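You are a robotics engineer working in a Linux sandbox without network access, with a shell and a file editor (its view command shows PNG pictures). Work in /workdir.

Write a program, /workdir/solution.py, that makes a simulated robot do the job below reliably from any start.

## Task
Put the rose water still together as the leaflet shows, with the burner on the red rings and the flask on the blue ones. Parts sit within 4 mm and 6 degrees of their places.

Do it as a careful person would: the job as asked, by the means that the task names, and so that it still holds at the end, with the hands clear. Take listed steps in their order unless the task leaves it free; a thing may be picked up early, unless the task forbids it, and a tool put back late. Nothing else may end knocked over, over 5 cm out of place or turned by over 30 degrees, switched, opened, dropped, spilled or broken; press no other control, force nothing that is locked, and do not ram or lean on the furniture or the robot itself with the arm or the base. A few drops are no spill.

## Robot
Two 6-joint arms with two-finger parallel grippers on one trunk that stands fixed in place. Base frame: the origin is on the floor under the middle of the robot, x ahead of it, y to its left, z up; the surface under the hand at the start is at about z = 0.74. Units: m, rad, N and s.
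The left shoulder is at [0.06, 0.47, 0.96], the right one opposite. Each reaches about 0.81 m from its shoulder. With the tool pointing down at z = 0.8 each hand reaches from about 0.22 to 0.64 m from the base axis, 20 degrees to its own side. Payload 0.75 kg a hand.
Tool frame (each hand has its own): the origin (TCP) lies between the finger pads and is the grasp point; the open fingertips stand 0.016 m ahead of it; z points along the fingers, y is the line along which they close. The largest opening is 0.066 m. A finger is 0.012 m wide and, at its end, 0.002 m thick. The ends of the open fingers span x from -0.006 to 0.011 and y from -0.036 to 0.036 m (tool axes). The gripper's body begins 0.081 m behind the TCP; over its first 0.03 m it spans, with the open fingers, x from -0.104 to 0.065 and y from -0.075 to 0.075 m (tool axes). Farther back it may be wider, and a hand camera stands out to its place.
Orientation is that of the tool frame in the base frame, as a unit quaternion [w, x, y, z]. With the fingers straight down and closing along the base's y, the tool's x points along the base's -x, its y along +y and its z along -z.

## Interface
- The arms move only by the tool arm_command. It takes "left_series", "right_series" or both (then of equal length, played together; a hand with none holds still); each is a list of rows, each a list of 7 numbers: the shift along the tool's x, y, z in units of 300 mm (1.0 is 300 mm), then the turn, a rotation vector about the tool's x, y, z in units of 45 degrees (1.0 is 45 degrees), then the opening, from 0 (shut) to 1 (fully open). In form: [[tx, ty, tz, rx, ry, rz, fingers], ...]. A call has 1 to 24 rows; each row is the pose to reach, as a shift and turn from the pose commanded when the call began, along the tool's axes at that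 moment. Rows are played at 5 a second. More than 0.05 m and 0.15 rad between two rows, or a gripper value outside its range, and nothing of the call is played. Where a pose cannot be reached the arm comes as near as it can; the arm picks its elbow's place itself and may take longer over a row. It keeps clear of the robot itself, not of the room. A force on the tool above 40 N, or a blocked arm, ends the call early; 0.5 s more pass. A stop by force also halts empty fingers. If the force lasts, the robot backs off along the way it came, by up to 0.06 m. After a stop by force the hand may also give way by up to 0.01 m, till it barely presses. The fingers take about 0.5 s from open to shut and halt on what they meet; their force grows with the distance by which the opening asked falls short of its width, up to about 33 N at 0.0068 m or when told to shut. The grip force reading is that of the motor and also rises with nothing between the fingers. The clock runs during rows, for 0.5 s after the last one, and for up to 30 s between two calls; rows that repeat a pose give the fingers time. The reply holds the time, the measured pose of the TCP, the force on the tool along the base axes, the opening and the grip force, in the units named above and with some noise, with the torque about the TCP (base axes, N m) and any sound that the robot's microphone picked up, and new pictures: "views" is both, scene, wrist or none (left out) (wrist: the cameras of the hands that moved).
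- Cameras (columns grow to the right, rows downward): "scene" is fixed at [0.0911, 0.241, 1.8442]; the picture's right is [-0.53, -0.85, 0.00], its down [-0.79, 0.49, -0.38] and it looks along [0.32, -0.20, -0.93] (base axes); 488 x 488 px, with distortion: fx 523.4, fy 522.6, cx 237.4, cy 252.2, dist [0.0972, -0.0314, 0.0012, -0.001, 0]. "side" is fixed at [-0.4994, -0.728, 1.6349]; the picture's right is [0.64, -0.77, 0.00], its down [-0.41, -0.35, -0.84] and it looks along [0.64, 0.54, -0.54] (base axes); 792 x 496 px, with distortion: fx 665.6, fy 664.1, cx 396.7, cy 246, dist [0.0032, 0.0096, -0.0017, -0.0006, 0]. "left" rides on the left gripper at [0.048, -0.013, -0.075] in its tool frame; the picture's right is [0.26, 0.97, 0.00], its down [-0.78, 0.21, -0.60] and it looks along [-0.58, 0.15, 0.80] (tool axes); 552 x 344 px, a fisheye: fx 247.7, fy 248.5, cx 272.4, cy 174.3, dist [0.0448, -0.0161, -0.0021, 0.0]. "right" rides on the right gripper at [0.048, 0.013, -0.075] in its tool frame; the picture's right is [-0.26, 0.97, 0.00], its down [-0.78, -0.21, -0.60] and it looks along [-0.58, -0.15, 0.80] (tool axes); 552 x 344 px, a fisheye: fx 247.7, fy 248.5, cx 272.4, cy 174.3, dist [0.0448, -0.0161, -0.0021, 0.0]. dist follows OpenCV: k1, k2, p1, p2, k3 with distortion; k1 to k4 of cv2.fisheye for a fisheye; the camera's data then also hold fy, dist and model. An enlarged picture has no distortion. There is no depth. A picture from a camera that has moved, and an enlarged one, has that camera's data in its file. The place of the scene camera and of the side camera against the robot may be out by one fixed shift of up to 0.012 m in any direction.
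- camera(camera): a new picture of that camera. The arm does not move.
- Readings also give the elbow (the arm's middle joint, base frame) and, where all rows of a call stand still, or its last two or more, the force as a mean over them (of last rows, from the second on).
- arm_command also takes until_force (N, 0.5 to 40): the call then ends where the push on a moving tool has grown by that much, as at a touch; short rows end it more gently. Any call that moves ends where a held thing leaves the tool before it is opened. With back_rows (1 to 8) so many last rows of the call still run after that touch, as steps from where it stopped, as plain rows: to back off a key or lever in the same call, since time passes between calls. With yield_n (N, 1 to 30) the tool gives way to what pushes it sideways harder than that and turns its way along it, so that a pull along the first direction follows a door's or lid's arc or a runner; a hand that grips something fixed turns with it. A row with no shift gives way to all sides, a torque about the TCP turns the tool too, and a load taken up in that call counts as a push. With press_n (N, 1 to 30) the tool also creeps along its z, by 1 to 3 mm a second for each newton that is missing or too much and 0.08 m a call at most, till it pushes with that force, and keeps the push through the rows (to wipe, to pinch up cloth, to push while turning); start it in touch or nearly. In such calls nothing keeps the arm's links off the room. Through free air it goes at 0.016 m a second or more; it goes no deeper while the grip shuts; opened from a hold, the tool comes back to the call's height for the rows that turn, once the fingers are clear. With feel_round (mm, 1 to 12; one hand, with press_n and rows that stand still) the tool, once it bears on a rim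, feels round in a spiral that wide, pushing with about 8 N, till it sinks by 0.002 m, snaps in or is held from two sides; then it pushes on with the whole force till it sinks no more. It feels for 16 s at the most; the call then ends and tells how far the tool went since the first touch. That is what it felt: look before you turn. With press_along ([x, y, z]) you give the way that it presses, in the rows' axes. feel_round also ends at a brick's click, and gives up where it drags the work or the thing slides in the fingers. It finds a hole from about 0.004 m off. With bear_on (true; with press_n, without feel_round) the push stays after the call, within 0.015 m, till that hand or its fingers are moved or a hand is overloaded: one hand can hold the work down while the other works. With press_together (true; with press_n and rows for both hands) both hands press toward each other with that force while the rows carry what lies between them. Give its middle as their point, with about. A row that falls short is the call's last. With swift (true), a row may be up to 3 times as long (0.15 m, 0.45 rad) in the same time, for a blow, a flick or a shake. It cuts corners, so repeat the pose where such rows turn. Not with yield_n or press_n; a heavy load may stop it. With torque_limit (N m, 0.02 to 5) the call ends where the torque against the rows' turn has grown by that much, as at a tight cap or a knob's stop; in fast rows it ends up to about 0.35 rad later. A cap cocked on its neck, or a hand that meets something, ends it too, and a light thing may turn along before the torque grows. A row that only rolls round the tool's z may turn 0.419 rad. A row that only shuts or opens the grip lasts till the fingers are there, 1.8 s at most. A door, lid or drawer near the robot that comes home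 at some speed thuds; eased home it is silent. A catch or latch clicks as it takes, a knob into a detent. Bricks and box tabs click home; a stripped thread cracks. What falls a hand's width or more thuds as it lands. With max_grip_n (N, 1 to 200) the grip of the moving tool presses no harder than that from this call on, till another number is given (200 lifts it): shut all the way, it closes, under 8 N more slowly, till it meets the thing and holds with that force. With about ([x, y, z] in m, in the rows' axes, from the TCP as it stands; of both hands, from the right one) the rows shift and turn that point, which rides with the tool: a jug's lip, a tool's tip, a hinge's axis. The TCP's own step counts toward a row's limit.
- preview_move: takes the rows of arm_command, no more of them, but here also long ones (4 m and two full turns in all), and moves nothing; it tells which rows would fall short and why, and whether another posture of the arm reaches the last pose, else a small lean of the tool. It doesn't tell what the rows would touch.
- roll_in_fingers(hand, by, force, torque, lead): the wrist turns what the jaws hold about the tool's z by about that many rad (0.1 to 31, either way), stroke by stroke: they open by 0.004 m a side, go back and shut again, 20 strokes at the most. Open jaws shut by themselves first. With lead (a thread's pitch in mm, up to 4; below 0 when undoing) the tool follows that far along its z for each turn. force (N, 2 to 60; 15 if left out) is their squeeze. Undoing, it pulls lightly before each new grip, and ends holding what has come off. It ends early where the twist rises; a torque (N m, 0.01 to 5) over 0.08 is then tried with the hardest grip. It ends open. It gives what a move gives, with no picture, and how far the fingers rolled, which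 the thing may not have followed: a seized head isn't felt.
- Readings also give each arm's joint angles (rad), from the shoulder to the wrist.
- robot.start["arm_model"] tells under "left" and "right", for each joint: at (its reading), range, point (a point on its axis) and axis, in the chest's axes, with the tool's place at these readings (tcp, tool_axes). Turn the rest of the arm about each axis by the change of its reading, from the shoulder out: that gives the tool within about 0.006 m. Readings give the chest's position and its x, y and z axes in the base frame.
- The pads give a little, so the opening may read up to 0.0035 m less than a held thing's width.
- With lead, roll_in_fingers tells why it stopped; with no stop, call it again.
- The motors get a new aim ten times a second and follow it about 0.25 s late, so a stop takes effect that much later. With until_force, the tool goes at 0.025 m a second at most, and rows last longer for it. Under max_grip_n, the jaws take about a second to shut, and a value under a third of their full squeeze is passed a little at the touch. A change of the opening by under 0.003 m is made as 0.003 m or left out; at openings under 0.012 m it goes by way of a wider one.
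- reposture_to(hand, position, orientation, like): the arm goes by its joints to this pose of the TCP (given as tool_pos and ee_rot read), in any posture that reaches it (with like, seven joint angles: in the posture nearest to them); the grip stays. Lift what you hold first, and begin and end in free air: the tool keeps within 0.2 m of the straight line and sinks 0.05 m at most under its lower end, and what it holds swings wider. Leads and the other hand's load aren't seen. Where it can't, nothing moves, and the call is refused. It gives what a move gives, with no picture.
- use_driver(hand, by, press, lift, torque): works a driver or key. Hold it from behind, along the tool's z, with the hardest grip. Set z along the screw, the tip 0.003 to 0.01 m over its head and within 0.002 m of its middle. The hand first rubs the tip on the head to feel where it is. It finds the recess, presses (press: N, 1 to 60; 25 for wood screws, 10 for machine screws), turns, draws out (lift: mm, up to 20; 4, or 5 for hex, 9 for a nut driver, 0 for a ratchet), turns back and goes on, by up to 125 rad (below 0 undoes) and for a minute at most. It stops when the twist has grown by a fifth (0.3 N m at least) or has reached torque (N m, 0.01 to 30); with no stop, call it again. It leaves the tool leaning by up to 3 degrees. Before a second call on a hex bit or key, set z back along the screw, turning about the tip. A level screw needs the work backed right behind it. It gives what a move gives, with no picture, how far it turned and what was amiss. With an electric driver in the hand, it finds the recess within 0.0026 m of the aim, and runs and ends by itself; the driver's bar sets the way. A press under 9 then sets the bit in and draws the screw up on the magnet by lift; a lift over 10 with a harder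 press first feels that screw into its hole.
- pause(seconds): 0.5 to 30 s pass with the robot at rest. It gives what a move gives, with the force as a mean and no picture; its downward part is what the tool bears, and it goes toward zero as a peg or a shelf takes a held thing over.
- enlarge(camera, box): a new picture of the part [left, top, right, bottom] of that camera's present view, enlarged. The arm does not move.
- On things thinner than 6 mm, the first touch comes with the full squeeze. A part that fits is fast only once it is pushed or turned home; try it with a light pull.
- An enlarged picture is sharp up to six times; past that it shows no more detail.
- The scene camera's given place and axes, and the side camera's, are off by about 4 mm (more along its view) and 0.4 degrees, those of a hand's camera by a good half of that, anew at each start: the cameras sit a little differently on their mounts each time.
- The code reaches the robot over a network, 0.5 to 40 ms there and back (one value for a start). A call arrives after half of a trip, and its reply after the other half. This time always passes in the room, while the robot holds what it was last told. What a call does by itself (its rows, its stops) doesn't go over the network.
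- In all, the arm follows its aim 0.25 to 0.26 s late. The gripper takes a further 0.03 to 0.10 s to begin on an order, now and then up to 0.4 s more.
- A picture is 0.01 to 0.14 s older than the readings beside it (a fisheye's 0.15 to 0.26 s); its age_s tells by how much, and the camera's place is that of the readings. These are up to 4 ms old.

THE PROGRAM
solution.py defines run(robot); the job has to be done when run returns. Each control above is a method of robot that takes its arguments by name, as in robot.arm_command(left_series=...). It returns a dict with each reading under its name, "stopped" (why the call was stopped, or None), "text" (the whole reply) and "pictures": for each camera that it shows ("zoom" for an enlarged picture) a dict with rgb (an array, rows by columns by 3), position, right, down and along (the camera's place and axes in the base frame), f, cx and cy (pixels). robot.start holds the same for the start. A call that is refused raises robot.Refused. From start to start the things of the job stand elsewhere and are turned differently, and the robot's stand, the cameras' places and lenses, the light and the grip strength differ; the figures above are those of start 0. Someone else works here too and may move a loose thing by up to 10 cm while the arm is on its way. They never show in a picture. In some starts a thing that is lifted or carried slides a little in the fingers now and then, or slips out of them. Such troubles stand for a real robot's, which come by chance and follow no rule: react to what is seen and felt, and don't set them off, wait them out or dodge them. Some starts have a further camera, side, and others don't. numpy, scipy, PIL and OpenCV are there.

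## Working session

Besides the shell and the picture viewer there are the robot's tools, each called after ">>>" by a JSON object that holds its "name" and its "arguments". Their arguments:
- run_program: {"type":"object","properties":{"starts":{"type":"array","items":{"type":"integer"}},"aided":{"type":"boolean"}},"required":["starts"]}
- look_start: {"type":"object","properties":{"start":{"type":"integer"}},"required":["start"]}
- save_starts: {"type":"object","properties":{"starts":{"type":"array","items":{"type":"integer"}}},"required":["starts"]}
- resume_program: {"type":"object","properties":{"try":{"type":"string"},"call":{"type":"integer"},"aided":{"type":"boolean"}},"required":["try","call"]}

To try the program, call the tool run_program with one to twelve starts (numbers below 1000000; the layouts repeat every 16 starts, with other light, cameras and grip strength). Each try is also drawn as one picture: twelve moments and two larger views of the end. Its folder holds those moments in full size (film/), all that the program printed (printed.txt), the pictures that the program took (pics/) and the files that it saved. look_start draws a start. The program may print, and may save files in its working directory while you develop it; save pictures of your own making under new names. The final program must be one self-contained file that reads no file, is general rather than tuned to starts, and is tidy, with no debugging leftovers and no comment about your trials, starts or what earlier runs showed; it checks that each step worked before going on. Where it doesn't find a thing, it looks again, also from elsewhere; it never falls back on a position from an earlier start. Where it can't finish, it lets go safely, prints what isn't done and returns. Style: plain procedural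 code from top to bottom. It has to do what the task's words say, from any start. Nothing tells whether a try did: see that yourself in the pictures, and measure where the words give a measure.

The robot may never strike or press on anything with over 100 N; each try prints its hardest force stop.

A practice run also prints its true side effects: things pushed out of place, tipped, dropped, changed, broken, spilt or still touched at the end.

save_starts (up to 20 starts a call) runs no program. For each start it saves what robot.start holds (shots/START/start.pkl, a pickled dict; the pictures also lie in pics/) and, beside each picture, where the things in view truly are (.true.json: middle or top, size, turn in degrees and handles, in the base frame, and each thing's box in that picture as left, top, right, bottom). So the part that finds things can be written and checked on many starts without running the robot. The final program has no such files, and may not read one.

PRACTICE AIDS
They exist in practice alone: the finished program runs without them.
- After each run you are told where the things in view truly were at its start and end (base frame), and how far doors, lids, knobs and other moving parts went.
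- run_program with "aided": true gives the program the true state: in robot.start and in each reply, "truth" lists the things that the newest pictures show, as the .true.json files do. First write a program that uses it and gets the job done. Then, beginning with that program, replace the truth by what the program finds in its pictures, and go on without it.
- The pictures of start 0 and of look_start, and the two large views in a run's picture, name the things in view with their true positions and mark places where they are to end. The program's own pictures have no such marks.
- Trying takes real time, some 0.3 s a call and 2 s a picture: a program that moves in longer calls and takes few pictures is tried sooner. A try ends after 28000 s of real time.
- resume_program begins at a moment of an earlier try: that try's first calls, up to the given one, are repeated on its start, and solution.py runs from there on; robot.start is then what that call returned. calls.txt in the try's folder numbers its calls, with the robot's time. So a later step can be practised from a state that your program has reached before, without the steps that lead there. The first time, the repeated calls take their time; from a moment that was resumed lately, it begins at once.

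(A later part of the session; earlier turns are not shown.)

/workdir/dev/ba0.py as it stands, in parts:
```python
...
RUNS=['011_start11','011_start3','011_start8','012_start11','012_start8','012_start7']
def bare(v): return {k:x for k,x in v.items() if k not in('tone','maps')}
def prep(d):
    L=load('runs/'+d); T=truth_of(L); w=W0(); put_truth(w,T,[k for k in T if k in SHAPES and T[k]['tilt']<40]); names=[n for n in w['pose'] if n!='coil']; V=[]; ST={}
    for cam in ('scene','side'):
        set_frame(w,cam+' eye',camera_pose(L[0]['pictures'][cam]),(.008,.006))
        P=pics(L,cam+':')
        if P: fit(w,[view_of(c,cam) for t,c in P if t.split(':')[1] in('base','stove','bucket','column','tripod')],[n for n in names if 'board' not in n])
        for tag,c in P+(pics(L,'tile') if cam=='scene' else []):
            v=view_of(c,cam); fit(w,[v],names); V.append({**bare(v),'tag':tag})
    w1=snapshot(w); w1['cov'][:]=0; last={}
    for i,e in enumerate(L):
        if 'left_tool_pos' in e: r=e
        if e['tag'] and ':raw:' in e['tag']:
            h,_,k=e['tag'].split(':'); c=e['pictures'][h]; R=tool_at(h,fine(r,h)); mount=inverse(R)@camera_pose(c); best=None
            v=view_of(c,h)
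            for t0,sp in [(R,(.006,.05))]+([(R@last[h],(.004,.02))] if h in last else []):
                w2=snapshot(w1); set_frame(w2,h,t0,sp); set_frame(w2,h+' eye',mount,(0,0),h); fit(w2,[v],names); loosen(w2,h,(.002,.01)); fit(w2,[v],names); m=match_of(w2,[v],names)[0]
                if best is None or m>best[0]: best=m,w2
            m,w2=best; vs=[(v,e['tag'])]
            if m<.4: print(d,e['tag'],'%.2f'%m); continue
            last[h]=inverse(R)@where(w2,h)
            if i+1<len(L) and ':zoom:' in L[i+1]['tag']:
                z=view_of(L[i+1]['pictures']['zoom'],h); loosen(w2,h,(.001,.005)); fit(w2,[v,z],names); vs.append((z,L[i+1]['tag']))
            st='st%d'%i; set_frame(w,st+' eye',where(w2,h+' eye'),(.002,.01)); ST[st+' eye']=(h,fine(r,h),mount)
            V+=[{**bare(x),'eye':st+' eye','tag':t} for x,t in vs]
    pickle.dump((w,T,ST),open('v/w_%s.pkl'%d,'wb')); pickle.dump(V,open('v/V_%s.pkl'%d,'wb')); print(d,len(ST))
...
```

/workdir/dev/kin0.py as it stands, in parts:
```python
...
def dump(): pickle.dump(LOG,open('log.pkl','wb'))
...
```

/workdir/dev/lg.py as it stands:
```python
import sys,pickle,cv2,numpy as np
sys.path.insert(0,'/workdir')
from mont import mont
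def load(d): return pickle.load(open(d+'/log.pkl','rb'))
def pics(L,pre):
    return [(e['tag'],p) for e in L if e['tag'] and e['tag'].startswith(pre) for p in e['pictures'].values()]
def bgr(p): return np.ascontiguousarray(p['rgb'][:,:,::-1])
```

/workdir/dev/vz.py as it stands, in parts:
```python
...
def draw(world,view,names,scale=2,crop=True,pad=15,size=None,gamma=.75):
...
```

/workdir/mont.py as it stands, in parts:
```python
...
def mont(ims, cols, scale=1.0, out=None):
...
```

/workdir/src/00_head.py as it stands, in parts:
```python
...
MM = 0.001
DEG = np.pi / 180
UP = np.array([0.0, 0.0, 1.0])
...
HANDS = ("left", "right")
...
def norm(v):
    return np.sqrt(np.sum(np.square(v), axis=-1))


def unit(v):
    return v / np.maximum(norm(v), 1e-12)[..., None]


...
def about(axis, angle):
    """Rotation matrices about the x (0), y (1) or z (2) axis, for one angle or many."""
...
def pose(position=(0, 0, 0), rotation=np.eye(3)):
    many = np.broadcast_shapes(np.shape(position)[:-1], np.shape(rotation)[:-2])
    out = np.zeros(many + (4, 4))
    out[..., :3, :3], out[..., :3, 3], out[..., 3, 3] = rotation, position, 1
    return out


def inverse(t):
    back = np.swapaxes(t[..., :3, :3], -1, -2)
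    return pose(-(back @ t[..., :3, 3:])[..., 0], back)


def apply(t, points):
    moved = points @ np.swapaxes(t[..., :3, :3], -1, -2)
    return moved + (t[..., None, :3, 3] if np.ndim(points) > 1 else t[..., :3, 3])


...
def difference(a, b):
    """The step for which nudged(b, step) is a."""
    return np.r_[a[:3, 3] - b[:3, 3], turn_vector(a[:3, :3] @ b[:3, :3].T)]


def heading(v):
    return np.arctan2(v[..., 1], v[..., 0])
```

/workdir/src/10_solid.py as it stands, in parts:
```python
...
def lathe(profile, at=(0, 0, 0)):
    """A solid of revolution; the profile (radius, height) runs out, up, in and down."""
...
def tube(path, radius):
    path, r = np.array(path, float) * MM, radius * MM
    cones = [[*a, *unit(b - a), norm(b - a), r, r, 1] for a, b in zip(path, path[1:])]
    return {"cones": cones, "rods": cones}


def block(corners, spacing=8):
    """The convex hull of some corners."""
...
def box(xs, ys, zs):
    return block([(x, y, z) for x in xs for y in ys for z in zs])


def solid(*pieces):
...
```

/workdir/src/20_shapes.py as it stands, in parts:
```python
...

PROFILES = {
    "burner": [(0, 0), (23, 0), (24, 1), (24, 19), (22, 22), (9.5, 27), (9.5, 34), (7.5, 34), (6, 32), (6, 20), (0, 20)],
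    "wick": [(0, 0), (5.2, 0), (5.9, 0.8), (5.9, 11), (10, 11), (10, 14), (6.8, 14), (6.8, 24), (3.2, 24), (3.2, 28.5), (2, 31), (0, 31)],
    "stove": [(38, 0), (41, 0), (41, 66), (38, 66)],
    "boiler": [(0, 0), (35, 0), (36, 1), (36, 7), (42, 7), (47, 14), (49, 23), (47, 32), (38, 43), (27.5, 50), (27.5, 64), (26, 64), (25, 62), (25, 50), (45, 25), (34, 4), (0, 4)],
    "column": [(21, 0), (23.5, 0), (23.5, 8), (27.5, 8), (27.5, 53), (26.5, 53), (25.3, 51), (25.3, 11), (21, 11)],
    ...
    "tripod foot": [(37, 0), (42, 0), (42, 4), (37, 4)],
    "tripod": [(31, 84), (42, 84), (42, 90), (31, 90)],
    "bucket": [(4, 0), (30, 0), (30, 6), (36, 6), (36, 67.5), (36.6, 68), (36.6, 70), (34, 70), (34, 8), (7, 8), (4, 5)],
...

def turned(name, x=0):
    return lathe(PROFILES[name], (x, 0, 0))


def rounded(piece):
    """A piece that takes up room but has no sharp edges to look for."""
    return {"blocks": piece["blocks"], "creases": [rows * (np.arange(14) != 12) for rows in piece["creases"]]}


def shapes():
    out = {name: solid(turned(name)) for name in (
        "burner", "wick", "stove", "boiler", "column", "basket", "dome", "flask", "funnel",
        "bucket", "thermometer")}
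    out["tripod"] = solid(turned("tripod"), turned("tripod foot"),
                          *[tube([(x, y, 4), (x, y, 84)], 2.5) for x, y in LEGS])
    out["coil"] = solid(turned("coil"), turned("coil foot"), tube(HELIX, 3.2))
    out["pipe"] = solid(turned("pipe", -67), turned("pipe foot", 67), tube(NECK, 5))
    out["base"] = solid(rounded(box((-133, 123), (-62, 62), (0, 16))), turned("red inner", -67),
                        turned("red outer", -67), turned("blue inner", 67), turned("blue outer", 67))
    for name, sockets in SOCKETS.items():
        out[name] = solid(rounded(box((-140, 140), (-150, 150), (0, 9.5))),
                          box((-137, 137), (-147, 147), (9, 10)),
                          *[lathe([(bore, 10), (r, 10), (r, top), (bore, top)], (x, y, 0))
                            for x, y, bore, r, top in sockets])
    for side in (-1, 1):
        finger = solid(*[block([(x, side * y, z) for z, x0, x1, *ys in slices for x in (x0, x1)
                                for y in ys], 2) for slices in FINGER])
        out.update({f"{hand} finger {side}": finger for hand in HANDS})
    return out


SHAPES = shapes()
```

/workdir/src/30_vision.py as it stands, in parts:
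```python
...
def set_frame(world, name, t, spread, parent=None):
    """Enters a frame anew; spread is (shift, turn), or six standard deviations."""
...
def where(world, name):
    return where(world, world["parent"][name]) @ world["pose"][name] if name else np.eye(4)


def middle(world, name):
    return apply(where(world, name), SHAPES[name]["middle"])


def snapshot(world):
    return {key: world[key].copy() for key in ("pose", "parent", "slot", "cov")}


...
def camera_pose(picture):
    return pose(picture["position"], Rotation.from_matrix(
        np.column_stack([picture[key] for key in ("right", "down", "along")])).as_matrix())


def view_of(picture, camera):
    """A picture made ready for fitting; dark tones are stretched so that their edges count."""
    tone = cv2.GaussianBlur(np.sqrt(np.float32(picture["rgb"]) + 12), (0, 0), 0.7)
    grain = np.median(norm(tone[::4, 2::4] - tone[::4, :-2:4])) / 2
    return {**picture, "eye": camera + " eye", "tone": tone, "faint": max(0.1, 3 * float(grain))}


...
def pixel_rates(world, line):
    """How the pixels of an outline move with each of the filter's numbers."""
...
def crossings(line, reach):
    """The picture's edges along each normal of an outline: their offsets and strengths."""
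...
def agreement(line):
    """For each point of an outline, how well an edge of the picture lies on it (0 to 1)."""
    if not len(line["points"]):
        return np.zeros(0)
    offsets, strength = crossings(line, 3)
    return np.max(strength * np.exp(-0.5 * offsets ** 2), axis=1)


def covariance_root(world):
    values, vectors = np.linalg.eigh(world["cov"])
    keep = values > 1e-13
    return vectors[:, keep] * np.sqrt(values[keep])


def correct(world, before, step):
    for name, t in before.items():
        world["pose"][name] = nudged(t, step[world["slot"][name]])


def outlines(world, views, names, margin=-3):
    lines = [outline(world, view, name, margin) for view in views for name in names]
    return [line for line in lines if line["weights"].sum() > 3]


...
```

View /workdir/v/a.png

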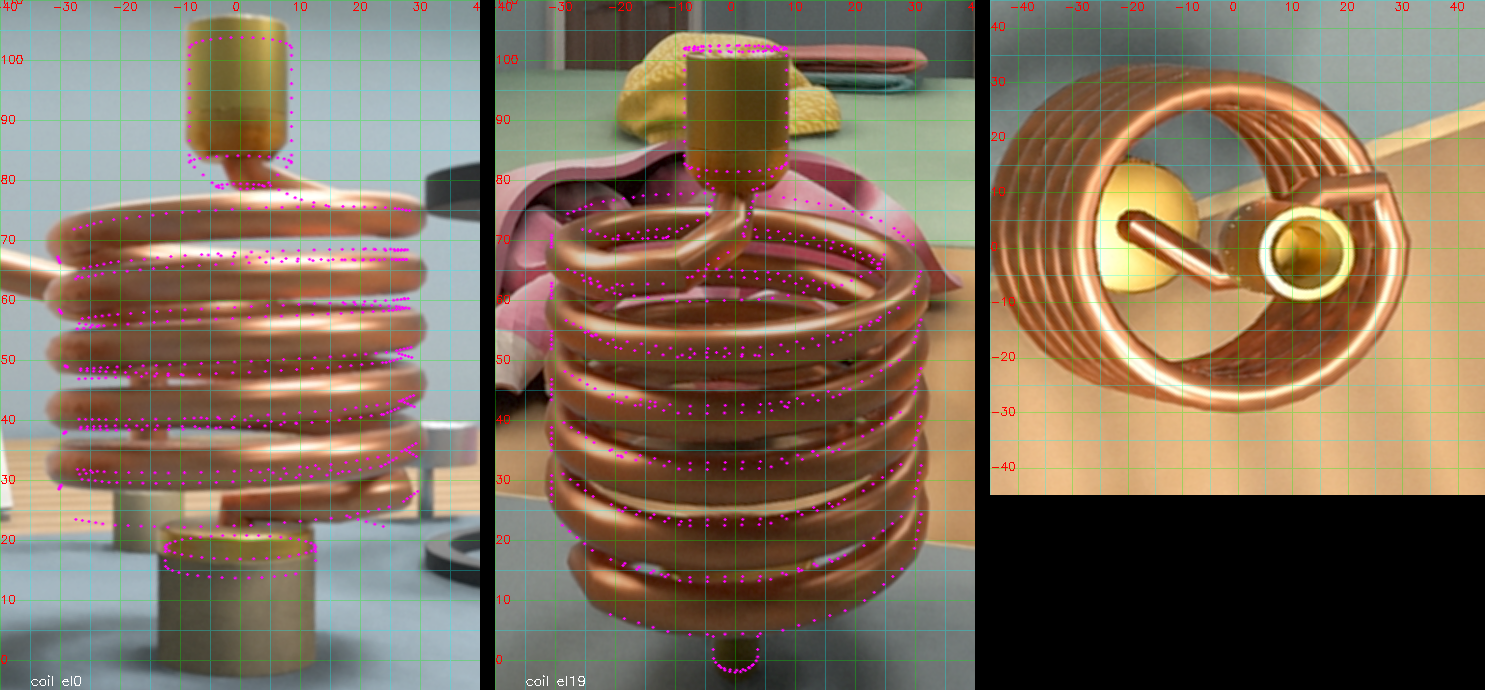

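```bash
cd /workdir && python3 - <<'E'
s=open('src/20_shapes.py').read()
head=s[:s.index('HELIX =')]
head=head.replace('"tripod": [(31, 84), (42, 84), (42, 90), (31, 90)]','"tripod": [(31, 84), (42, 84), (42, 90), (32.5, 90), (31, 88)]')
open('src/20_tables.py','w').write(head+'''# The coil's helix: radius, the tube's radius, first and last angle (degrees), first and last height.
HELIX = (27.5, 3.4, -20, 1823, 27, 72)
# The pipe's bent tube: (x, z) of its corners.
NECK = [(-67, 57), (-20, 76.5), (50, 59), (62, 52), (67, 40), (67, 15)]
MISC = (5, 39, 2.5, 23, 77, 137, 147, 67)
# The boards' wooden sockets: x, y, bore, radius, height.
SOCKETS = {
    "boiler board": [(15, -112, 6.5, 11, 24)],
    "cooler board": [(-23, -100, 6, 11, 24), (58, -100, 3, 9, 24), (10, -6, 4.5, 13, 28),
                     (-110, 112, 5, 9, 62), (24, 112, 5, 9, 25)],
}
# A finger's blade, as slices (z, least x, most x, inner y, outer y) in the tool's axes.
BLADE = [(16, -3, 8, 0, 2), (-30, -21, 16, 5, 21)]
''')
open('src/21_shapes.py','w').write('''

def turned(name, x=0):
    return lathe(PROFILES[name], (x, 0, 0))


def rounded(piece):
    """A block that takes up room but has no sharp edges to look for."""
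    return {**piece, "creases": [rows * (np.arange(14) != 12) for rows in piece["creases"]]}


def finger(side):
    def part(slices):
        return block([(x, side * y, z) for z, low, high, *ys in slices
                      for x in (low, high) for y in ys], 2)
    blade = part(BLADE)
    blade["creases"] = [rows[rows[:, 2] > -24 * MM] for rows in blade["creases"]]
    return solid(blade, rounded(part([BLADE[1], (-80, -39, 24, 8, 30)])),
                 rounded(part([(-42, 0, 24, 6, 27), (-50, 0, 28, 7, 28), (-80, 0, 28, 8, 30)])))


def shapes():
    out = {name: solid(turned(name)) for name in (
        "burner", "wick", "stove", "boiler", "column", "basket", "dome", "flask", "funnel",
        "bucket", "thermometer")}
    legs = [(MISC[1] * np.cos(a), MISC[1] * np.sin(a)) for a in np.array([90, 210, 330]) * DEG]
    out["tripod"] = solid(turned("tripod"), turned("tripod foot"),
                          *[tube([(x, y, 4), (x, y, 84)], MISC[2]) for x, y in legs])
    radius, thickness, first, last, low, high = HELIX
    helix = [(radius * np.cos(a * DEG), radius * np.sin(a * DEG), z)
             for a, z in np.linspace((first, low), (last, high), 83)]
    out["coil"] = solid(turned("coil"), turned("coil foot"),
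                        tube([(0, 0, MISC[3]), *helix, (0, 0, MISC[4])], thickness))
    out["pipe"] = solid(turned("pipe", -MISC[7]), turned("pipe foot", MISC[7]),
                        tube([(x, 0, z) for x, z in NECK], MISC[0]))
    out["base"] = solid(rounded(box((-133, 123), (-62, 62), (0, 16))),
                        turned("red inner", -MISC[7]), turned("red outer", -MISC[7]),
                        turned("blue inner", MISC[7]), turned("blue outer", MISC[7]))
    for name, sockets in SOCKETS.items():
        out[name] = solid(rounded(box((-140, 140), (-150, 150), (0, 9.5))),
                          box((-MISC[5], MISC[5]), (-MISC[6], MISC[6]), (8, 10)),
                          *[lathe([(bore, 10), (r, 10), (r, top), (bore, top)], (x, y, 0))
                            for x, y, bore, r, top in sockets])
    for hand in HANDS:
        out.update({f"{hand} finger {side}": finger(side) for side in (-1, 1)})
    return out


SHAPES = shapes()


''')
E
rm src/20_shapes.py
python3 - <<'E'
s=open('/workdir/dev/ba0.py').read()
s=s.replace("set_frame(w2,h+' eye',mount,(0,0),h); fit","set_frame(w2,h+' eye',mount,(0,0),h); fingers(w2,h); fit").replace("def prep","def fingers(w,h,o=.066):\n    for s in (-1,1): set_frame(w,f'{h} finger {s}',pose((0,s*o/2,0)),(0,0),h)\ndef prep")
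open('/workdir/dev/ba0.py','w').write(s)
E
cat > dev/ba.py <<'E'
"""bundle adjustment of the shape tables. problems = list of (world, [(view,names,hook)])"""
import vz; from t8 import *
import copy,textwrap,re
TABS=('PROFILES','HELIX','NECK','MISC','SOCKETS','BLADE')
def arrs():
    A={}
    for t in TABS:
        x=getattr(vz,t,None)
        if x is None: continue
        if isinstance(x,dict):
            for k in x: x[k]=np.array(x[k],float); A[t,k]=x[k]
        else: x=np.array(x,float); setattr(vz,t,x); A[t,'']=x
    return A
A=arrs(); PAR=[]
for key,a in A.items():
    if key[0] in('PROFILES','NECK'):
        for c in (0,1):
            grp=list(range(len(a)))
            for i in list(range(1,len(a)))+[0]:
                if a[i,c]==a[i-1,c]: g=grp[i]; grp=[grp[i-1] if x==g else x for x in grp]
            for g in sorted(set(grp)):
                ii=[(i,c) for i in range(len(a)) if grp[i]==g]
                if a[ii[0]]==0 or (c==1 and a[ii[0]]==16 and key[1][:3] in('red','blu')): continue
                PAR.append((key,ii,.6 if key[0]=='PROFILES' else 2))
    else:
        for i in np.ndindex(a.shape):
            if key[0]=='BLADE' and i[1]==0: continue
            PAR.append((key,[i],5 if key[0]=='HELIX' and i[0] in(2,3) else 1.))
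def skel(sh):
    return ([np.c_[np.tile(at,(len(p),1)),p] for at,p in sh['lathes']],np.c_[sh['rods'][:,:3],sh['rods'][:,:3]+sh['rods'][:,3:6]*sh['rods'][:,6:7],sh['rods'][:,7]],[h.copy() for h in sh['corners']])
_b=vz.block; _s=vz.solid; _r=vz.rounded
vz.block=lambda c,spacing=8:{**_b(c,spacing),'corners':[np.array(c,float)*MM]}
vz.rounded=lambda p:{**_r(p),'corners':[]}
vz.solid=lambda *p:{**_s(*p),'corners':[c for x in p for c in x.get('corners',[])]}
def derivs():
    S0=vz.shapes(); vz.SHAPES.update(S0); K0={k:skel(s) for k,s in S0.items()}; D={k:[] for k in S0}
    for n,(key,ii,_) in enumerate(PAR):
        for i in ii: A[key][i]+=1e-3
        S=vz.shapes()
        for i in ii: A[key][i]-=1e-3
        for k in S:
            K=skel(S[k]); d=([(a-b)/1e-3 for a,b in zip(K[0],K0[k][0])],(K[1]-K0[k][1])/1e-3,[(a-b)/1e-3 for a,b in zip(K[2],K0[k][2])])
            if max([abs(x).max(initial=0) for x in d[0]+[d[1]]+d[2]])>1e-7: D[k].append((n,d))
    return D
def field(name,P,D):
    L,R,C=skel(vz.SHAPES[name]); out=np.zeros((len(P),3,len(D[name]))); done=np.zeros(len(P),bool)
    for li,l in enumerate(L):
        rel=P-l[0,:3]; rz=np.c_[norm(rel[:,:2]),rel[:,2]]; a=l[:,3:]; d=np.roll(a,-1,0)-a
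        t=np.clip(((rz[:,None]-a)*d).sum(2)/(d*d).sum(1),0,1); g=norm(rz[:,None]-a-t[...,None]*d); j=g.argmin(1); m=(g.min(1)<1e-5)&~done; done|=m
        j=j[m]; t=t[m,j][:,None]; rad=unit(rel[m]*[1,1,0])
        for n,(_,dd) in enumerate(D[name]):
            x=dd[0][li][j]*(1-t)+dd[0][li][(j+1)%len(a)]*t; out[m,:,n]=x[:,:3]+rad*x[:,3:4]+UP*x[:,4:5]
    if len(R):
        d=R[:,3:6]-R[:,:3]; t=np.clip(((P[:,None]-R[:,:3])*d).sum(2)/(d*d).sum(1),0,1); v=P[:,None]-R[:,:3]-t[...,None]*d; g=abs(norm(v)-R[:,6]); m=(g.min(1)<1e-5)&~done; done|=m
        j=g.argmin(1)[m]; v=unit(v[m,j]); t=t[m,j][:,None]
        for n,(_,dd) in enumerate(D[name]): x=dd[1][j]; out[m,:,n]=x[:,:3]*(1-t)+x[:,3:6]*t+v*x[:,6:7]
    for ci,c in enumerate(C):
        I,J=np.triu_indices(len(c),1); d=c[J]-c[I]; t=np.clip(((P[:,None]-c[I])*d).sum(2)/(d*d).sum(1),0,1); g=norm(P[:,None]-c[I]-t[...,None]*d); m=(g.min(1)<1e-5)&~done; done|=m
        j=g.argmin(1)[m]; t=t[m,j][:,None]
        for n,(_,dd) in enumerate(D[name]): x=dd[2][ci]; out[m,:,n]=x[I[j]]*(1-t)+x[J[j]]*t
    return out,[n for n,_ in D[name]]
def solve(problems,widths,free=None):
    D=derivs(); NP=len(PAR); th=np.zeros(NP); sig=np.array([p[2] if free is None or free(p[0]) else 1e-5 for p in PAR])
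    st=[(dict(w['pose']),covariance_root(w)) for w,_ in problems]; xs=[np.zeros(r.shape[1]) for _,r in st]
    for width in widths:
        H=np.diag(1/sig**2); g=-th/sig**2; back=[]; stat={}
        for (w,obs),(before,root),x in zip(problems,st,xs):
            n=len(w['cov']); Hx=np.zeros((n+NP,n+NP)); gx=np.zeros(n+NP)
            for v,names,hook in obs():
                w2=hook(w) if hook else w
                for l in outlines(w2,[v],names):
                    ppm=norm(l['rates'][:,0])*MM
                    off,s=crossings(l,10); wd=np.clip(width*ppm,.8,5)[:,None]; m=s*np.exp(-.5*(off/wd)**2); tot=m.sum(1)+1e-12; res=(m*off).sum(1)/tot
                    wt=l['weights']*min(.5,40/l['weights'].sum())*tot/(tot+.15)/(.7**2+(.08*ppm)**2)
                    Jx=(pixel_rates(w2,l)*l['normals'][...,None]).sum(1)[:,:n]; ix=np.flatnonzero(abs(Jx).max(0)>1e-9); t=where(w2,l['name'])
                    F,ip=field(l['name'],apply(inverse(t),l['points']),D); nr=(l['rates']*l['normals'][...,None]).sum(1)@t[:3,:3]
                    J=np.c_[Jx[:,ix],(nr[...,None]*F).sum(1)*(ppm.mean()>1.6)]; idx=np.r_[ix,n+np.array(ip,int)]
                    Hx[np.ix_(idx,idx)]+=J.T*wt@J; gx[idx]+=J.T@(wt*res)
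                    if ppm.mean()>1.6: stat.setdefault(l['name'],[]).append((agreement(l)@l['weights'],l['weights'].sum()))
            Hxx=np.eye(len(x))+root.T@Hx[:n,:n]@root; Hxp=root.T@Hx[:n,n:]; g0=root.T@gx[:n]-x
            K=np.linalg.solve(Hxx,np.c_[Hxp,g0]); H+=Hx[n:,n:]-Hxp.T@K[:,:-1]; g+=gx[n:]-Hxp.T@K[:,-1]; back.append(K)
        d=np.linalg.solve(H,g)*1.4; th+=d
        for (key,ii,_),dd in zip(PAR,d):
            for i in ii: A[key][i]+=dd
        vz.SHAPES.update(vz.shapes())
        for (w,_),(before,root),x,K in zip(problems,st,xs,back): x+=1.4*K[:,-1]-K[:,:-1]@d; correct(w,before,root@x)
        print(width,'%.2f'%abs(d/sig).max(),' '.join('%s %.2f'%(k[:4],np.sum(v,0)[0]/np.sum(v,0)[1]) for k,v in sorted(stat.items())),flush=True)
    return np.sqrt(np.diag(np.linalg.inv(H)))
def fmt(a):
    if a.ndim==1: return '('+', '.join('%g'%(round(x,1)+0) for x in a)+')'
    return '['+', '.join(fmt(x) for x in a)+']'
def wrapped(pre,a,post=''):
    return textwrap.fill(re.sub(r'(\d), ',r'\1,~',fmt(a))+post,99,initial_indent=pre,subsequent_indent=' '*(len(pre)+1)).replace('~',' ')
def save():
    s=open('/workdir/src/20_tables.py').read()
    for t in TABS:
        x=getattr(vz,t,None)
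        if x is None: continue
        if isinstance(x,dict): s=re.sub(r'^%s = \{.*?^\}'%t,t+' = {\n'+'\n'.join(wrapped('    "%s": '%k,a,',') for k,a in x.items())+'\n}',s,flags=re.S|re.M)
        else: s=re.sub(r'^%s = .*?[\])]$'%t,wrapped(t+' = ',x),s,count=1,flags=re.S|re.M)
    open('/workdir/src/20_tables.py','w').write(s)
E
cat > dev/ba1.py <<'E'
from ba import *; from ba0 import RUNS,fingers
probs=[]; WS={}
for d in RUNS:
    w,T,ST=pickle.load(open('v/w_%s.pkl'%d,'rb')); WS[d]=w,T,ST
    for k in list(w['pose']):
        t=w['pose'][k]
        if k in SHAPES and T[k]['tilt']==0 and k not in('pipe','coil'):
            t=pose([*t[:2,3],T[k]['foot_top_z'][0]],about(2,heading(t[:3,0]))); set_frame(w,k,t,(.001,.001,.0001,.002,.002,.01))
        else: set_frame(w,k,t,(.002,.02))
    def obs(d=d,w=w,ST=ST):
        for v in pickle.load(open('v/V_%s.pkl'%d,'rb')):
            def hook(w):
                if v['eye'] not in ST: return w
                h,q,mount=ST[v['eye']]; w2=snapshot(w); set_frame(w2,h,inverse(mount),(0,0),v['eye']); fingers(w2,h,.064); return w2
            yield {**view_of(v,''),'eye':v['eye']},[n for n in w['pose'] if n in SHAPES],hook
    probs.append((w,obs))
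sd=solve(probs,[float(x) for x in sys.argv[1:]]); save()
for d in RUNS: pickle.dump(WS[d],open('v/w_%s.pkl'%d,'wb'))
E
cp src/20_tables.py v/tables0.py; time python3 dev/ba1.py .9 .9 .7 .7 .5 .5; cat src/20_tables.py
```

```text
0.9 2.79 base 0.45 bask 0.53 boil 0.35 boil 0.50 buck 0.37 burn 0.54 coil 0.44 colu 0.59 cool 0.35 dome 0.45 flas 0.42 funn 0.45 pipe 0.57 stov 0.36 ther 0.43 trip 0.39 wick 0.51
0.9 1.76 base 0.48 bask 0.57 boil 0.42 boil 0.60 buck 0.46 burn 0.63 coil 0.47 colu 0.58 cool 0.43 dome 0.56 flas 0.54 funn 0.49 pipe 0.62 stov 0.42 ther 0.59 trip 0.53 wick 0.59
0.7 1.81 base 0.50 bask 0.54 boil 0.46 boil 0.62 buck 0.51 burn 0.64 coil 0.48 colu 0.57 cool 0.47 dome 0.62 flas 0.57 funn 0.47 pipe 0.63 stov 0.49 ther 0.59 trip 0.66 wick 0.64
0.7 3.13 base 0.52 bask 0.54 boil 0.49 boil 0.64 buck 0.55 burn 0.67 coil 0.50 colu 0.60 cool 0.52 dome 0.68 flas 0.60 funn 0.48 pipe 0.66 stov 0.58 ther 0.61 trip 0.74 wick 0.70
0.5 1.61 base 0.53 bask 0.54 boil 0.50 boil 0.65 buck 0.64 burn 0.68 coil 0.52 colu 0.61 cool 0.55 dome 0.70 flas 0.61 funn 0.48 pipe 0.69 stov 0.62 ther 0.62 trip 0.77 wick 0.73
0.5 1.19 base 0.55 bask 0.56 boil 0.52 boil 0.67 buck 0.72 burn 0.70 coil 0.54 colu 0.64 cool 0.59 dome 0.72 flas 0.63 funn 0.52 pipe 0.70 stov 0.64 ther 0.65 trip 0.80 wick 0.76
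# ---------------------------------------------------------------- shapes (millimetres)

PROFILES = {
    "burner": [(0, 0), (22.5, 0), (23.9, 1.1), (23.9, 20.1), (23.2, 21.8), (9.9, 27.1),
               (9.9, 34.1), (7.6, 34.1), (7, 33), (7, 18.1), (0, 18.1)],
    "wick": [(0, 0), (3.9, 0), (6, 1.7), (6, 12.4), (9.9, 12.4), (9.9, 15.2), (6.8, 15.2),
             (6.8, 24.2), (3, 24.2), (3, 29.6), (2.1, 31.5), (0, 31.5)],
    "stove": [(39.4, 0), (42, 0), (42, 65.9), (39.4, 65.9)],
    "boiler": [(0, 0), (32.9, 0), (36.7, 2.8), (36.7, 8), (43.8, 8), (48.3, 16.7), (50.3, 24.5),
               (46.9, 36.1), (40.3, 42.4), (28, 49.4), (28, 65.3), (26.8, 65.3), (25.7, 61.5),
               (25.7, 47.2), (45.6, 25.3), (34.1, 3.9), (0, 3.9)],
    "column": [(21.7, 0), (23.8, 0), (23.8, 8.9), (27.9, 8.9), (27.9, 52.9), (27.5, 52.9),
               (25.8, 50), (25.8, 11.6), (21.7, 11.6)],
    "basket": [(0, 0), (24.1, 0), (24.1, 28.2), (23.8, 28.2), (23.8, 21.7), (2.9, 21.7), (2.9, 43),
               (6.3, 43), (6.3, 52.5), (5.9, 53.7), (0, 53.7)],
    "dome": [(0, 0), (23.5, 0), (23.5, 9), (27.7, 9), (29.8, 17.2), (27.5, 26.8), (22.5, 32.1),
             (8.4, 44), (8.4, 58.3), (6.6, 58.3), (4.5, 53.8), (4.5, 43.6), (0, 43.6)],
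    "flask": [(0, 0), (19.7, 0), (19.7, 30.5), (8.9, 38.7), (8.9, 49.5), (6.8, 49.5), (6.8, 31.9),
              (0, 31.9)],
    "funnel": [(3.3, 0), (5.1, 0), (5.1, 12.1), (9.3, 12.1), (9.3, 14.9), (18.7, 25), (18.7, 33.7),
               (18.5, 33.7), (18.5, 25.6), (3.3, 13)],
    "tripod foot": [(37.6, 0), (43.1, 0), (43.1, 5), (37.6, 5)],
    "tripod": [(31.1, 82.7), (43.1, 82.7), (43.1, 90.4), (33.1, 90.4), (31.1, 88.4)],
    "bucket": [(4.8, 0), (27.9, 0), (27.9, 6.7), (36.9, 6.7), (36.9, 67.7), (37.8, 70.3),
               (37.8, 70.4), (35.3, 70.4), (35.3, 8.1), (6.4, 8.1), (4.8, 5.9)],
    "coil foot": [(0, 0), (2.8, 0), (3.7, 1), (3.7, 16.6), (12.3, 16.6), (12.3, 20.7), (0, 20.7)],
    "coil": [(0, 79.8), (4.3, 79.8), (8.4, 83.7), (8.4, 103), (7.6, 103), (5, 99.5), (5, 87.9),
             (0, 87.9)],
    "thermometer": [(0, 0), (2, 0), (2, 16.1), (14.6, 16.1), (14.6, 27.6), (0, 27.6)],
    "pipe": [(0, 37), (4.3, 37), (4.3, 45.9), (7.3, 45.9), (7.3, 49.1), (6.8, 49.1), (6.8, 86.5),
             (4.4, 86.5), (3.7, 86), (3.7, 69.4), (0, 69.4)],
    "pipe foot": [(0, 0), (3.7, 0), (3.7, 8.8), (7.2, 8.8), (7.2, 12.9), (0, 12.9)],
    "red inner": [(26.3, 16), (27.8, 16), (27.8, 21.3), (26.3, 21.3)],
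    "red outer": [(42.4, 16), (46.7, 16), (46.7, 21.3), (42.4, 21.3)],
    "blue inner": [(20.9, 16), (24.1, 16), (24.1, 20.6), (20.9, 20.6)],
    "blue outer": [(44.3, 16), (47.6, 16), (47.6, 21.4), (44.3, 21.4)],
}
# The coil's helix: radius, the tube's radius, first and last angle (degrees), first and last height.
HELIX = (28.3, 3.4, -20.1, 1822.7, 27, 71.8)
# The pipe's bent tube: (x, z) of its corners.
NECK = [(-66.7, 56.3), (-20.9, 75.8), (53, 57.5), (63.6, 49.3), (67.3, 38.9), (67.3, 15)]
MISC = (4.8, 40.2, 2.4, 23.6, 77.6, 138.1, 148.3, 67.2)
# The boards' wooden sockets: x, y, bore, radius, height.
SOCKETS = {
    "boiler board": [(15.6, -112.9, 5.8, 10.8, 23.8)],
    "cooler board": [(-25.9, -101.8, 5.9, 10.9, 24.4), (57.9, -101.9, 3.5, 8.8, 24),
                     (8.5, -5.7, 4.5, 13, 27.3), (-111.9, 111, 6.9, 9, 63.4),
                     (22.9, 111.4, 7.1, 8.6, 25.9)],
}
# A finger's blade, as slices (z, least x, most x, inner y, outer y) in the tool's axes.
BLADE = [(16, -3, 8, 0, 2), (-30, -21, 16, 5, 21)]
real	2m20.755s
user	2m19.819s
sys	0m0.880s
```

```bash
cd /workdir && python3 - <<'E'
import re
s=open('src/20_tables.py').read()
def put(k,v):
    global s
    s,n=re.subn(r'"%s": \[.*?\],\n'%k,'"%s": %s,\n'%(k,v),s,count=1,flags=re.S); assert n
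put('red inner',[(25,16),(28,16),(28,21),(25,21)])
put('red outer',[(43,16),(46.5,16),(46.5,21),(43,21)])
put('funnel',[(3.3,0),(5.1,0),(5.1,12.1),(9.3,12.1),(9.3,14.9),(19,25),(19,34),(17,34),(17,25.6),(3.3,13)])
put('basket',[(0,0),(24.5,0),(24.5,28.2),(23,28.2),(23,21.7),(2.9,21.7),(2.9,43),(6.3,43),(6.3,52.5),(5.5,54),(0,54)])
put('bucket',[(4.8,0),(29,0),(29,6.7),(36.9,6.7),(36.9,67),(37.8,68.5),(37.8,70.4),(35.3,70.4),(35.3,8.1),(6.4,8.1),(4.8,5.9)])
open('src/20_tables.py','w').write(s)
E
(python3 dev/ba0.py 0 & python3 dev/ba0.py 1; wait) | awk '/raw/{n[$1]++;next}{print}END{for(k in n)print k,"dropped",n[k]}'; time python3 dev/ba1.py .7 .7 .5 .5 .5 .4 .4 .4 .3 .3 | tail -2
```

```text
011_start11 15
011_start8 16
012_start8 72
011_start3 15
012_start11 72
012_start7 72
0.3 3.28 base 0.68 bask 0.58 boil 0.58 boil 0.63 buck 0.78 burn 0.74 coil 0.51 colu 0.63 cool 0.53 dome 0.74 flas 0.63 funn 0.76 pipe 0.80 stov 0.66 ther 0.69 trip 0.83 wick 0.78
0.3 1.22 base 0.68 bask 0.59 boil 0.59 boil 0.65 buck 0.78 burn 0.71 coil 0.52 colu 0.65 cool 0.54 dome 0.75 flas 0.64 funn 0.77 pipe 0.81 stov 0.68 ther 0.70 trip 0.84 wick 0.78
real	5m7.322s
user	5m5.807s
sys	0m1.437s
```

```bash
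cd /workdir && cat > dev/t6.py <<'E'
from vz import *
import sys
out=[]; cache={}
for a in sys.argv[1:]:
    d,k,i=a.split(',')
    if d not in cache: cache[d]=pickle.load(open('v/w_%s.pkl'%d,'rb')),pickle.load(open('v/V_%s.pkl'%d,'rb'))
    (w,T,ST),V=cache[d]; v=[v for v in V if v['tag'].endswith(':zoom:'+k) or v['tag']=='scene:'+k][int(i)]; v={**view_of(v,''),'eye':v['eye']}
    out.append(draw(w,v,[k],size=385)[::-1,::-1])
mont(out,4,1,'v/a.png')
E
python3 dev/t6.py 011_start8,{burner,wick,boiler,column,basket,dome,flask,funnel,bucket,coil,thermometer},1 012_start8,pipe,1; cat src/20_tables.py | sed -n 3,100p
```

```text
PROFILES = {
    "burner": [(0, 0), (22.8, 0), (24.3, 1.8), (24.3, 20.6), (23.5, 22.3), (10.1, 27.6),
               (10.1, 34.4), (7, 34.4), (7.1, 33.1), (7.1, 17.5), (0, 17.5)],
    "wick": [(0, 0), (3.7, 0), (6.1, 1.9), (6.1, 12.6), (10.1, 12.6), (10.1, 15.4), (7, 15.4),
             (7, 24.5), (3, 24.5), (3, 30.2), (2, 32), (0, 32)],
    "stove": [(40.3, 0), (42.7, 0), (42.7, 67), (40.3, 67)],
    "boiler": [(0, 0), (32.5, 0), (37.6, 3.2), (37.6, 8.1), (44.4, 8.1), (49.9, 18.8),
               (51.1, 25.3), (47.5, 36.8), (42.2, 42.5), (28.5, 49.7), (28.5, 66.6), (27.6, 66.6),
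               (25.9, 61.4), (25.9, 48), (46.1, 26.1), (34.6, 4), (0, 4)],
    "column": [(22, 0), (24.1, 0), (24.1, 9.3), (28.4, 9.3), (28.4, 53.5), (27.4, 53.5),
               (26.1, 50), (26.1, 11.9), (22, 11.9)],
    "basket": [(0, 0), (24.6, 0), (24.6, 28.7), (24, 28.7), (24, 22.5), (3, 22.5), (3, 43.8),
               (6.5, 43.8), (6.5, 52.8), (6.2, 54.5), (0, 54.5)],
    "dome": [(0, 0), (23.5, 0), (23.5, 9.4), (28.2, 9.4), (30.2, 17.8), (28.1, 27), (25.8, 30),
             (8.5, 45.2), (8.5, 59.5), (6.7, 59.5), (4.5, 52.6), (4.5, 43.3), (0, 43.3)],
    "flask": [(0, 0), (20, 0), (20, 30.6), (9, 39.2), (9, 49.9), (6.5, 49.9), (6.5, 34.4),
              (0, 34.4)],
    "funnel": [(3.3, 0), (4.9, 0), (4.9, 12.2), (9.5, 12.2), (9.5, 14.5), (19.4, 26.1),
               (19.4, 34.2), (18, 34.2), (18, 26.8), (3.3, 13)],
    "tripod foot": [(38.2, 0), (43.7, 0), (43.7, 5), (38.2, 5)],
    "tripod": [(31.5, 83.9), (43.7, 83.9), (43.7, 91.7), (33.6, 91.7), (31.5, 89.8)],
    "bucket": [(5.3, 0), (28.4, 0), (28.4, 7), (37.4, 7), (37.4, 67.5), (38.3, 71.3), (38.3, 71.7),
               (35.8, 71.7), (35.8, 8), (4.7, 8), (5.3, 5.9)],
    "coil foot": [(0, 0), (2.4, 0), (3.7, 1.2), (3.7, 16.7), (12.4, 16.7), (12.4, 21.1),
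                  (0, 21.1)],
    "coil": [(0, 80.9), (3.9, 80.9), (8.3, 84.8), (8.3, 104.6), (8, 104.6), (4.4, 100.5),
             (4.4, 87.9), (0, 87.9)],
    "thermometer": [(0, 0), (2.3, 0), (2.3, 17.2), (14.9, 17.2), (14.9, 28.8), (0, 28.8)],
    "pipe": [(0, 37.1), (4, 37.1), (4, 45.7), (7.5, 45.7), (7.5, 49.4), (6.9, 49.4), (6.9, 86.2),
             (4.1, 86.2), (4.7, 85.8), (4.7, 69.2), (0, 69.2)],
    "pipe foot": [(0, 0), (3.6, 0), (3.6, 8), (7.3, 8), (7.3, 11.9), (0, 11.9)],
    "red inner": [(25.7, 16), (28.3, 16), (28.3, 21.3), (25.7, 21.3)],
    "red outer": [(43.1, 16), (47.4, 16), (47.4, 20.8), (43.1, 20.8)],
    "blue inner": [(22.3, 16), (24.4, 16), (24.4, 23.1), (22.3, 23.1)],
    "blue outer": [(46.2, 16), (48.5, 16), (48.5, 24.2), (46.2, 24.2)],
}
# The coil's helix: radius, the tube's radius, first and last angle (degrees), first and last height.
HELIX = (28.6, 3.3, -18.9, 1823.1, 26.9, 73.2)
# The pipe's bent tube: (x, z) of its corners.
NECK = [(-66.9, 56.7), (-22.2, 76), (54.7, 57), (64.3, 48.8), (68.2, 38.3), (68.2, 15)]
MISC = (4.9, 40.8, 2.5, 24.3, 78.3, 140.3, 150.7, 68.3)
# The boards' wooden sockets: x, y, bore, radius, height.
SOCKETS = {
    "boiler board": [(15.6, -114.8, 5.9, 10.9, 23.5)],
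    "cooler board": [(-26.9, -103.4, 7.2, 10.5, 25.4), (58.2, -103.3, 3, 9, 25.2),
                     (10, -3.7, 4.7, 13.2, 28.7), (-113.3, 114.4, 6.2, 9.2, 64.9),
                     (24.7, 114.3, 7.6, 7.9, 25.7)],
}
# A finger's blade, as slices (z, least x, most x, inner y, outer y) in the tool's axes.
BLADE = [(16, -3, 8, 0, 2), (-30, -21, 16, 5, 21)]
```

View /workdir/v/a.png

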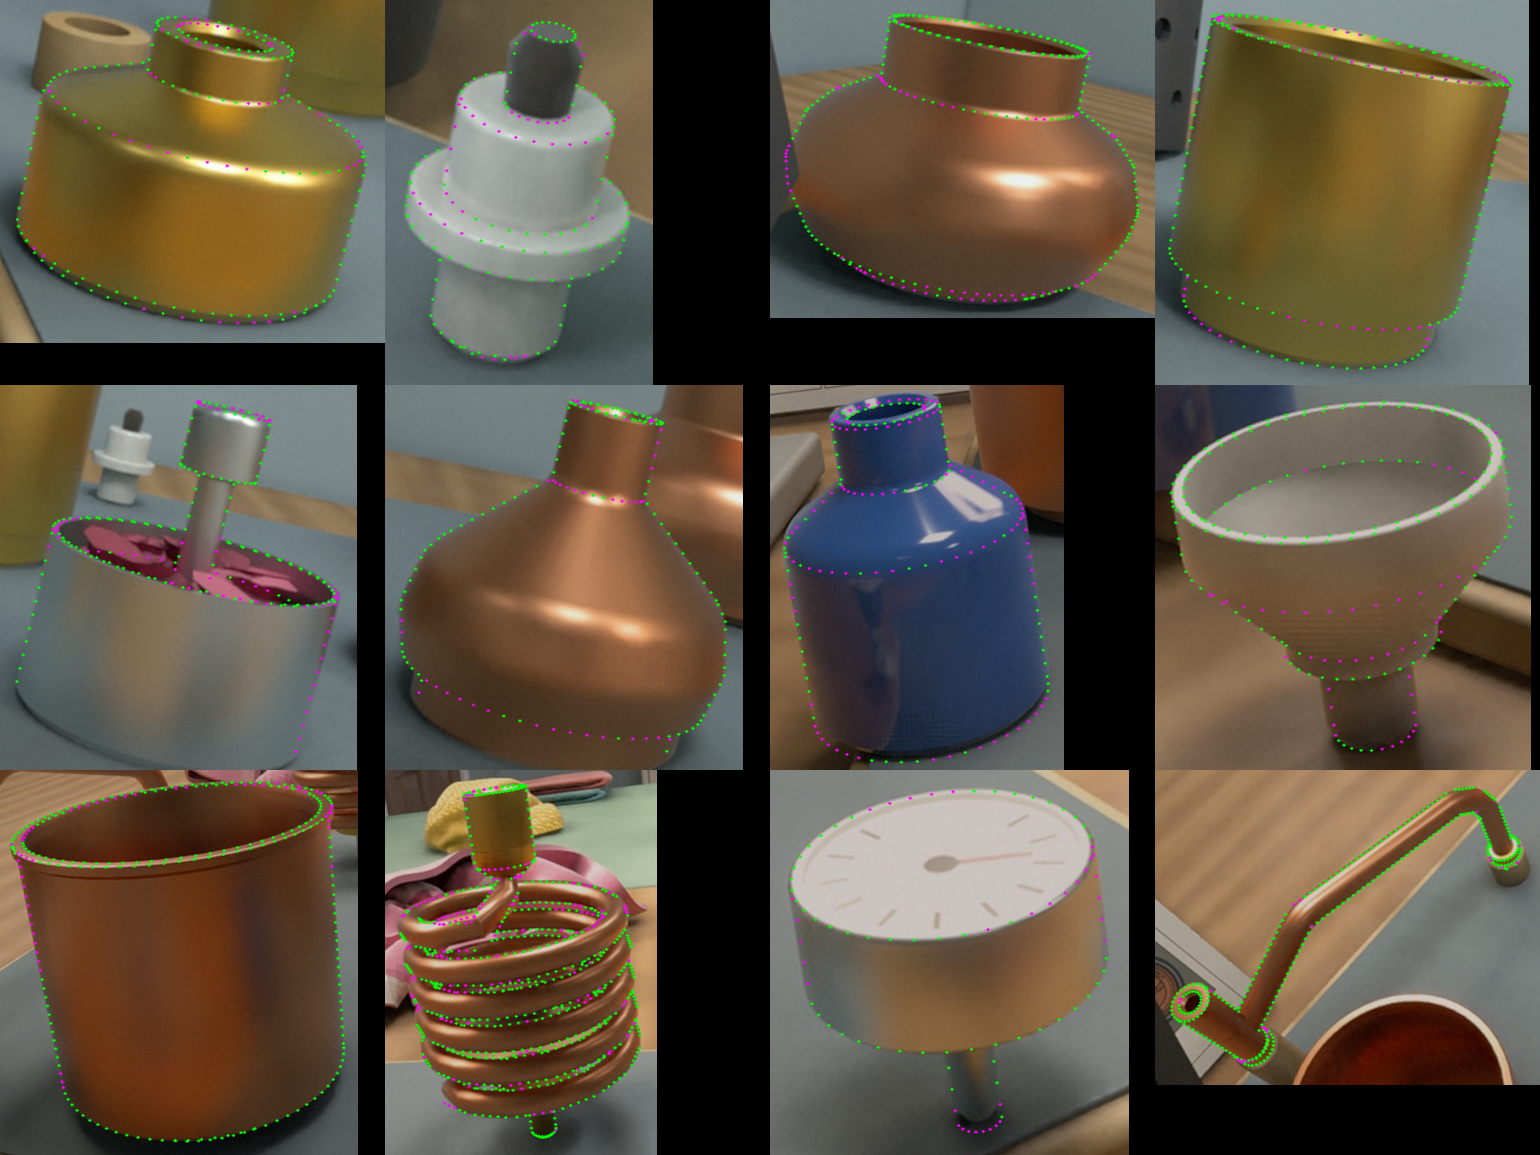

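```bash
cd /workdir && cat > dev/t10.py <<'E'
from ba0 import *
for d in RUNS:
    w,T,ST=pickle.load(open('v/w_%s.pkl'%d,'rb')); V=pickle.load(open('v/V_%s.pkl'%d,'rb'))
    ks=[k for k in w['pose'] if k in SHAPES and T[k]['tilt']==0]; a=np.array([middle(w,k)[:2] for k in ks]); b=np.array([T[k]['centre'][:2] for k in ks]); a0,b0=a-a.mean(0),b-b.mean(0); s=(a0*b0).sum()/(b0*b0).sum()
    v=[v for v in V if v['tag']=='scene:stove'][0]
    print(d,'scale %.4f res %.2f'%(s,(a0-s*b0).std()*1e3),'scene moved',difference(where(w,'scene eye'),camera_pose(v))*1e3,[T[k]['size'] for k in ('stove','boiler','bucket')])
E
python3 dev/t10.py
```

```text
011_start11 scale 1.0185 res 0.63 scene moved [-5.38 -3.23 21.21  3.37 -6.21 -3.12] [[0.082, 0.082, 0.066], [0.098, 0.098, 0.064], [0.073, 0.073, 0.07]]
011_start3 scale 1.0195 res 0.71 scene moved [-2.16 -3.39 19.18  3.22  4.64  4.99] [[0.082, 0.082, 0.066], [0.098, 0.098, 0.064], [0.073, 0.073, 0.07]]
011_start8 scale 1.0171 res 0.78 scene moved [-3.29  4.34 19.39 -0.32  0.29 -1.46] [[0.082, 0.082, 0.066], [0.098, 0.098, 0.064], [0.073, 0.073, 0.07]]
012_start11 scale 1.0192 res 0.67 scene moved [-4.05 -1.98 22.23  2.18 -5.62 -4.26] [[0.082, 0.082, 0.066], [0.098, 0.098, 0.064], [0.073, 0.073, 0.07]]
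012_start8 scale 1.0175 res 0.84 scene moved [-1.07  3.7  20.3   0.16  1.06 -2.97] [[0.082, 0.082, 0.066], [0.098, 0.098, 0.064], [0.073, 0.073, 0.07]]
012_start7 scale 1.0186 res 0.64 scene moved [-12.15  -1.55  23.18  -3.82   2.01   5.94] [[0.082, 0.082, 0.066], [0.098, 0.098, 0.064], [0.073, 0.073, 0.07]]
```

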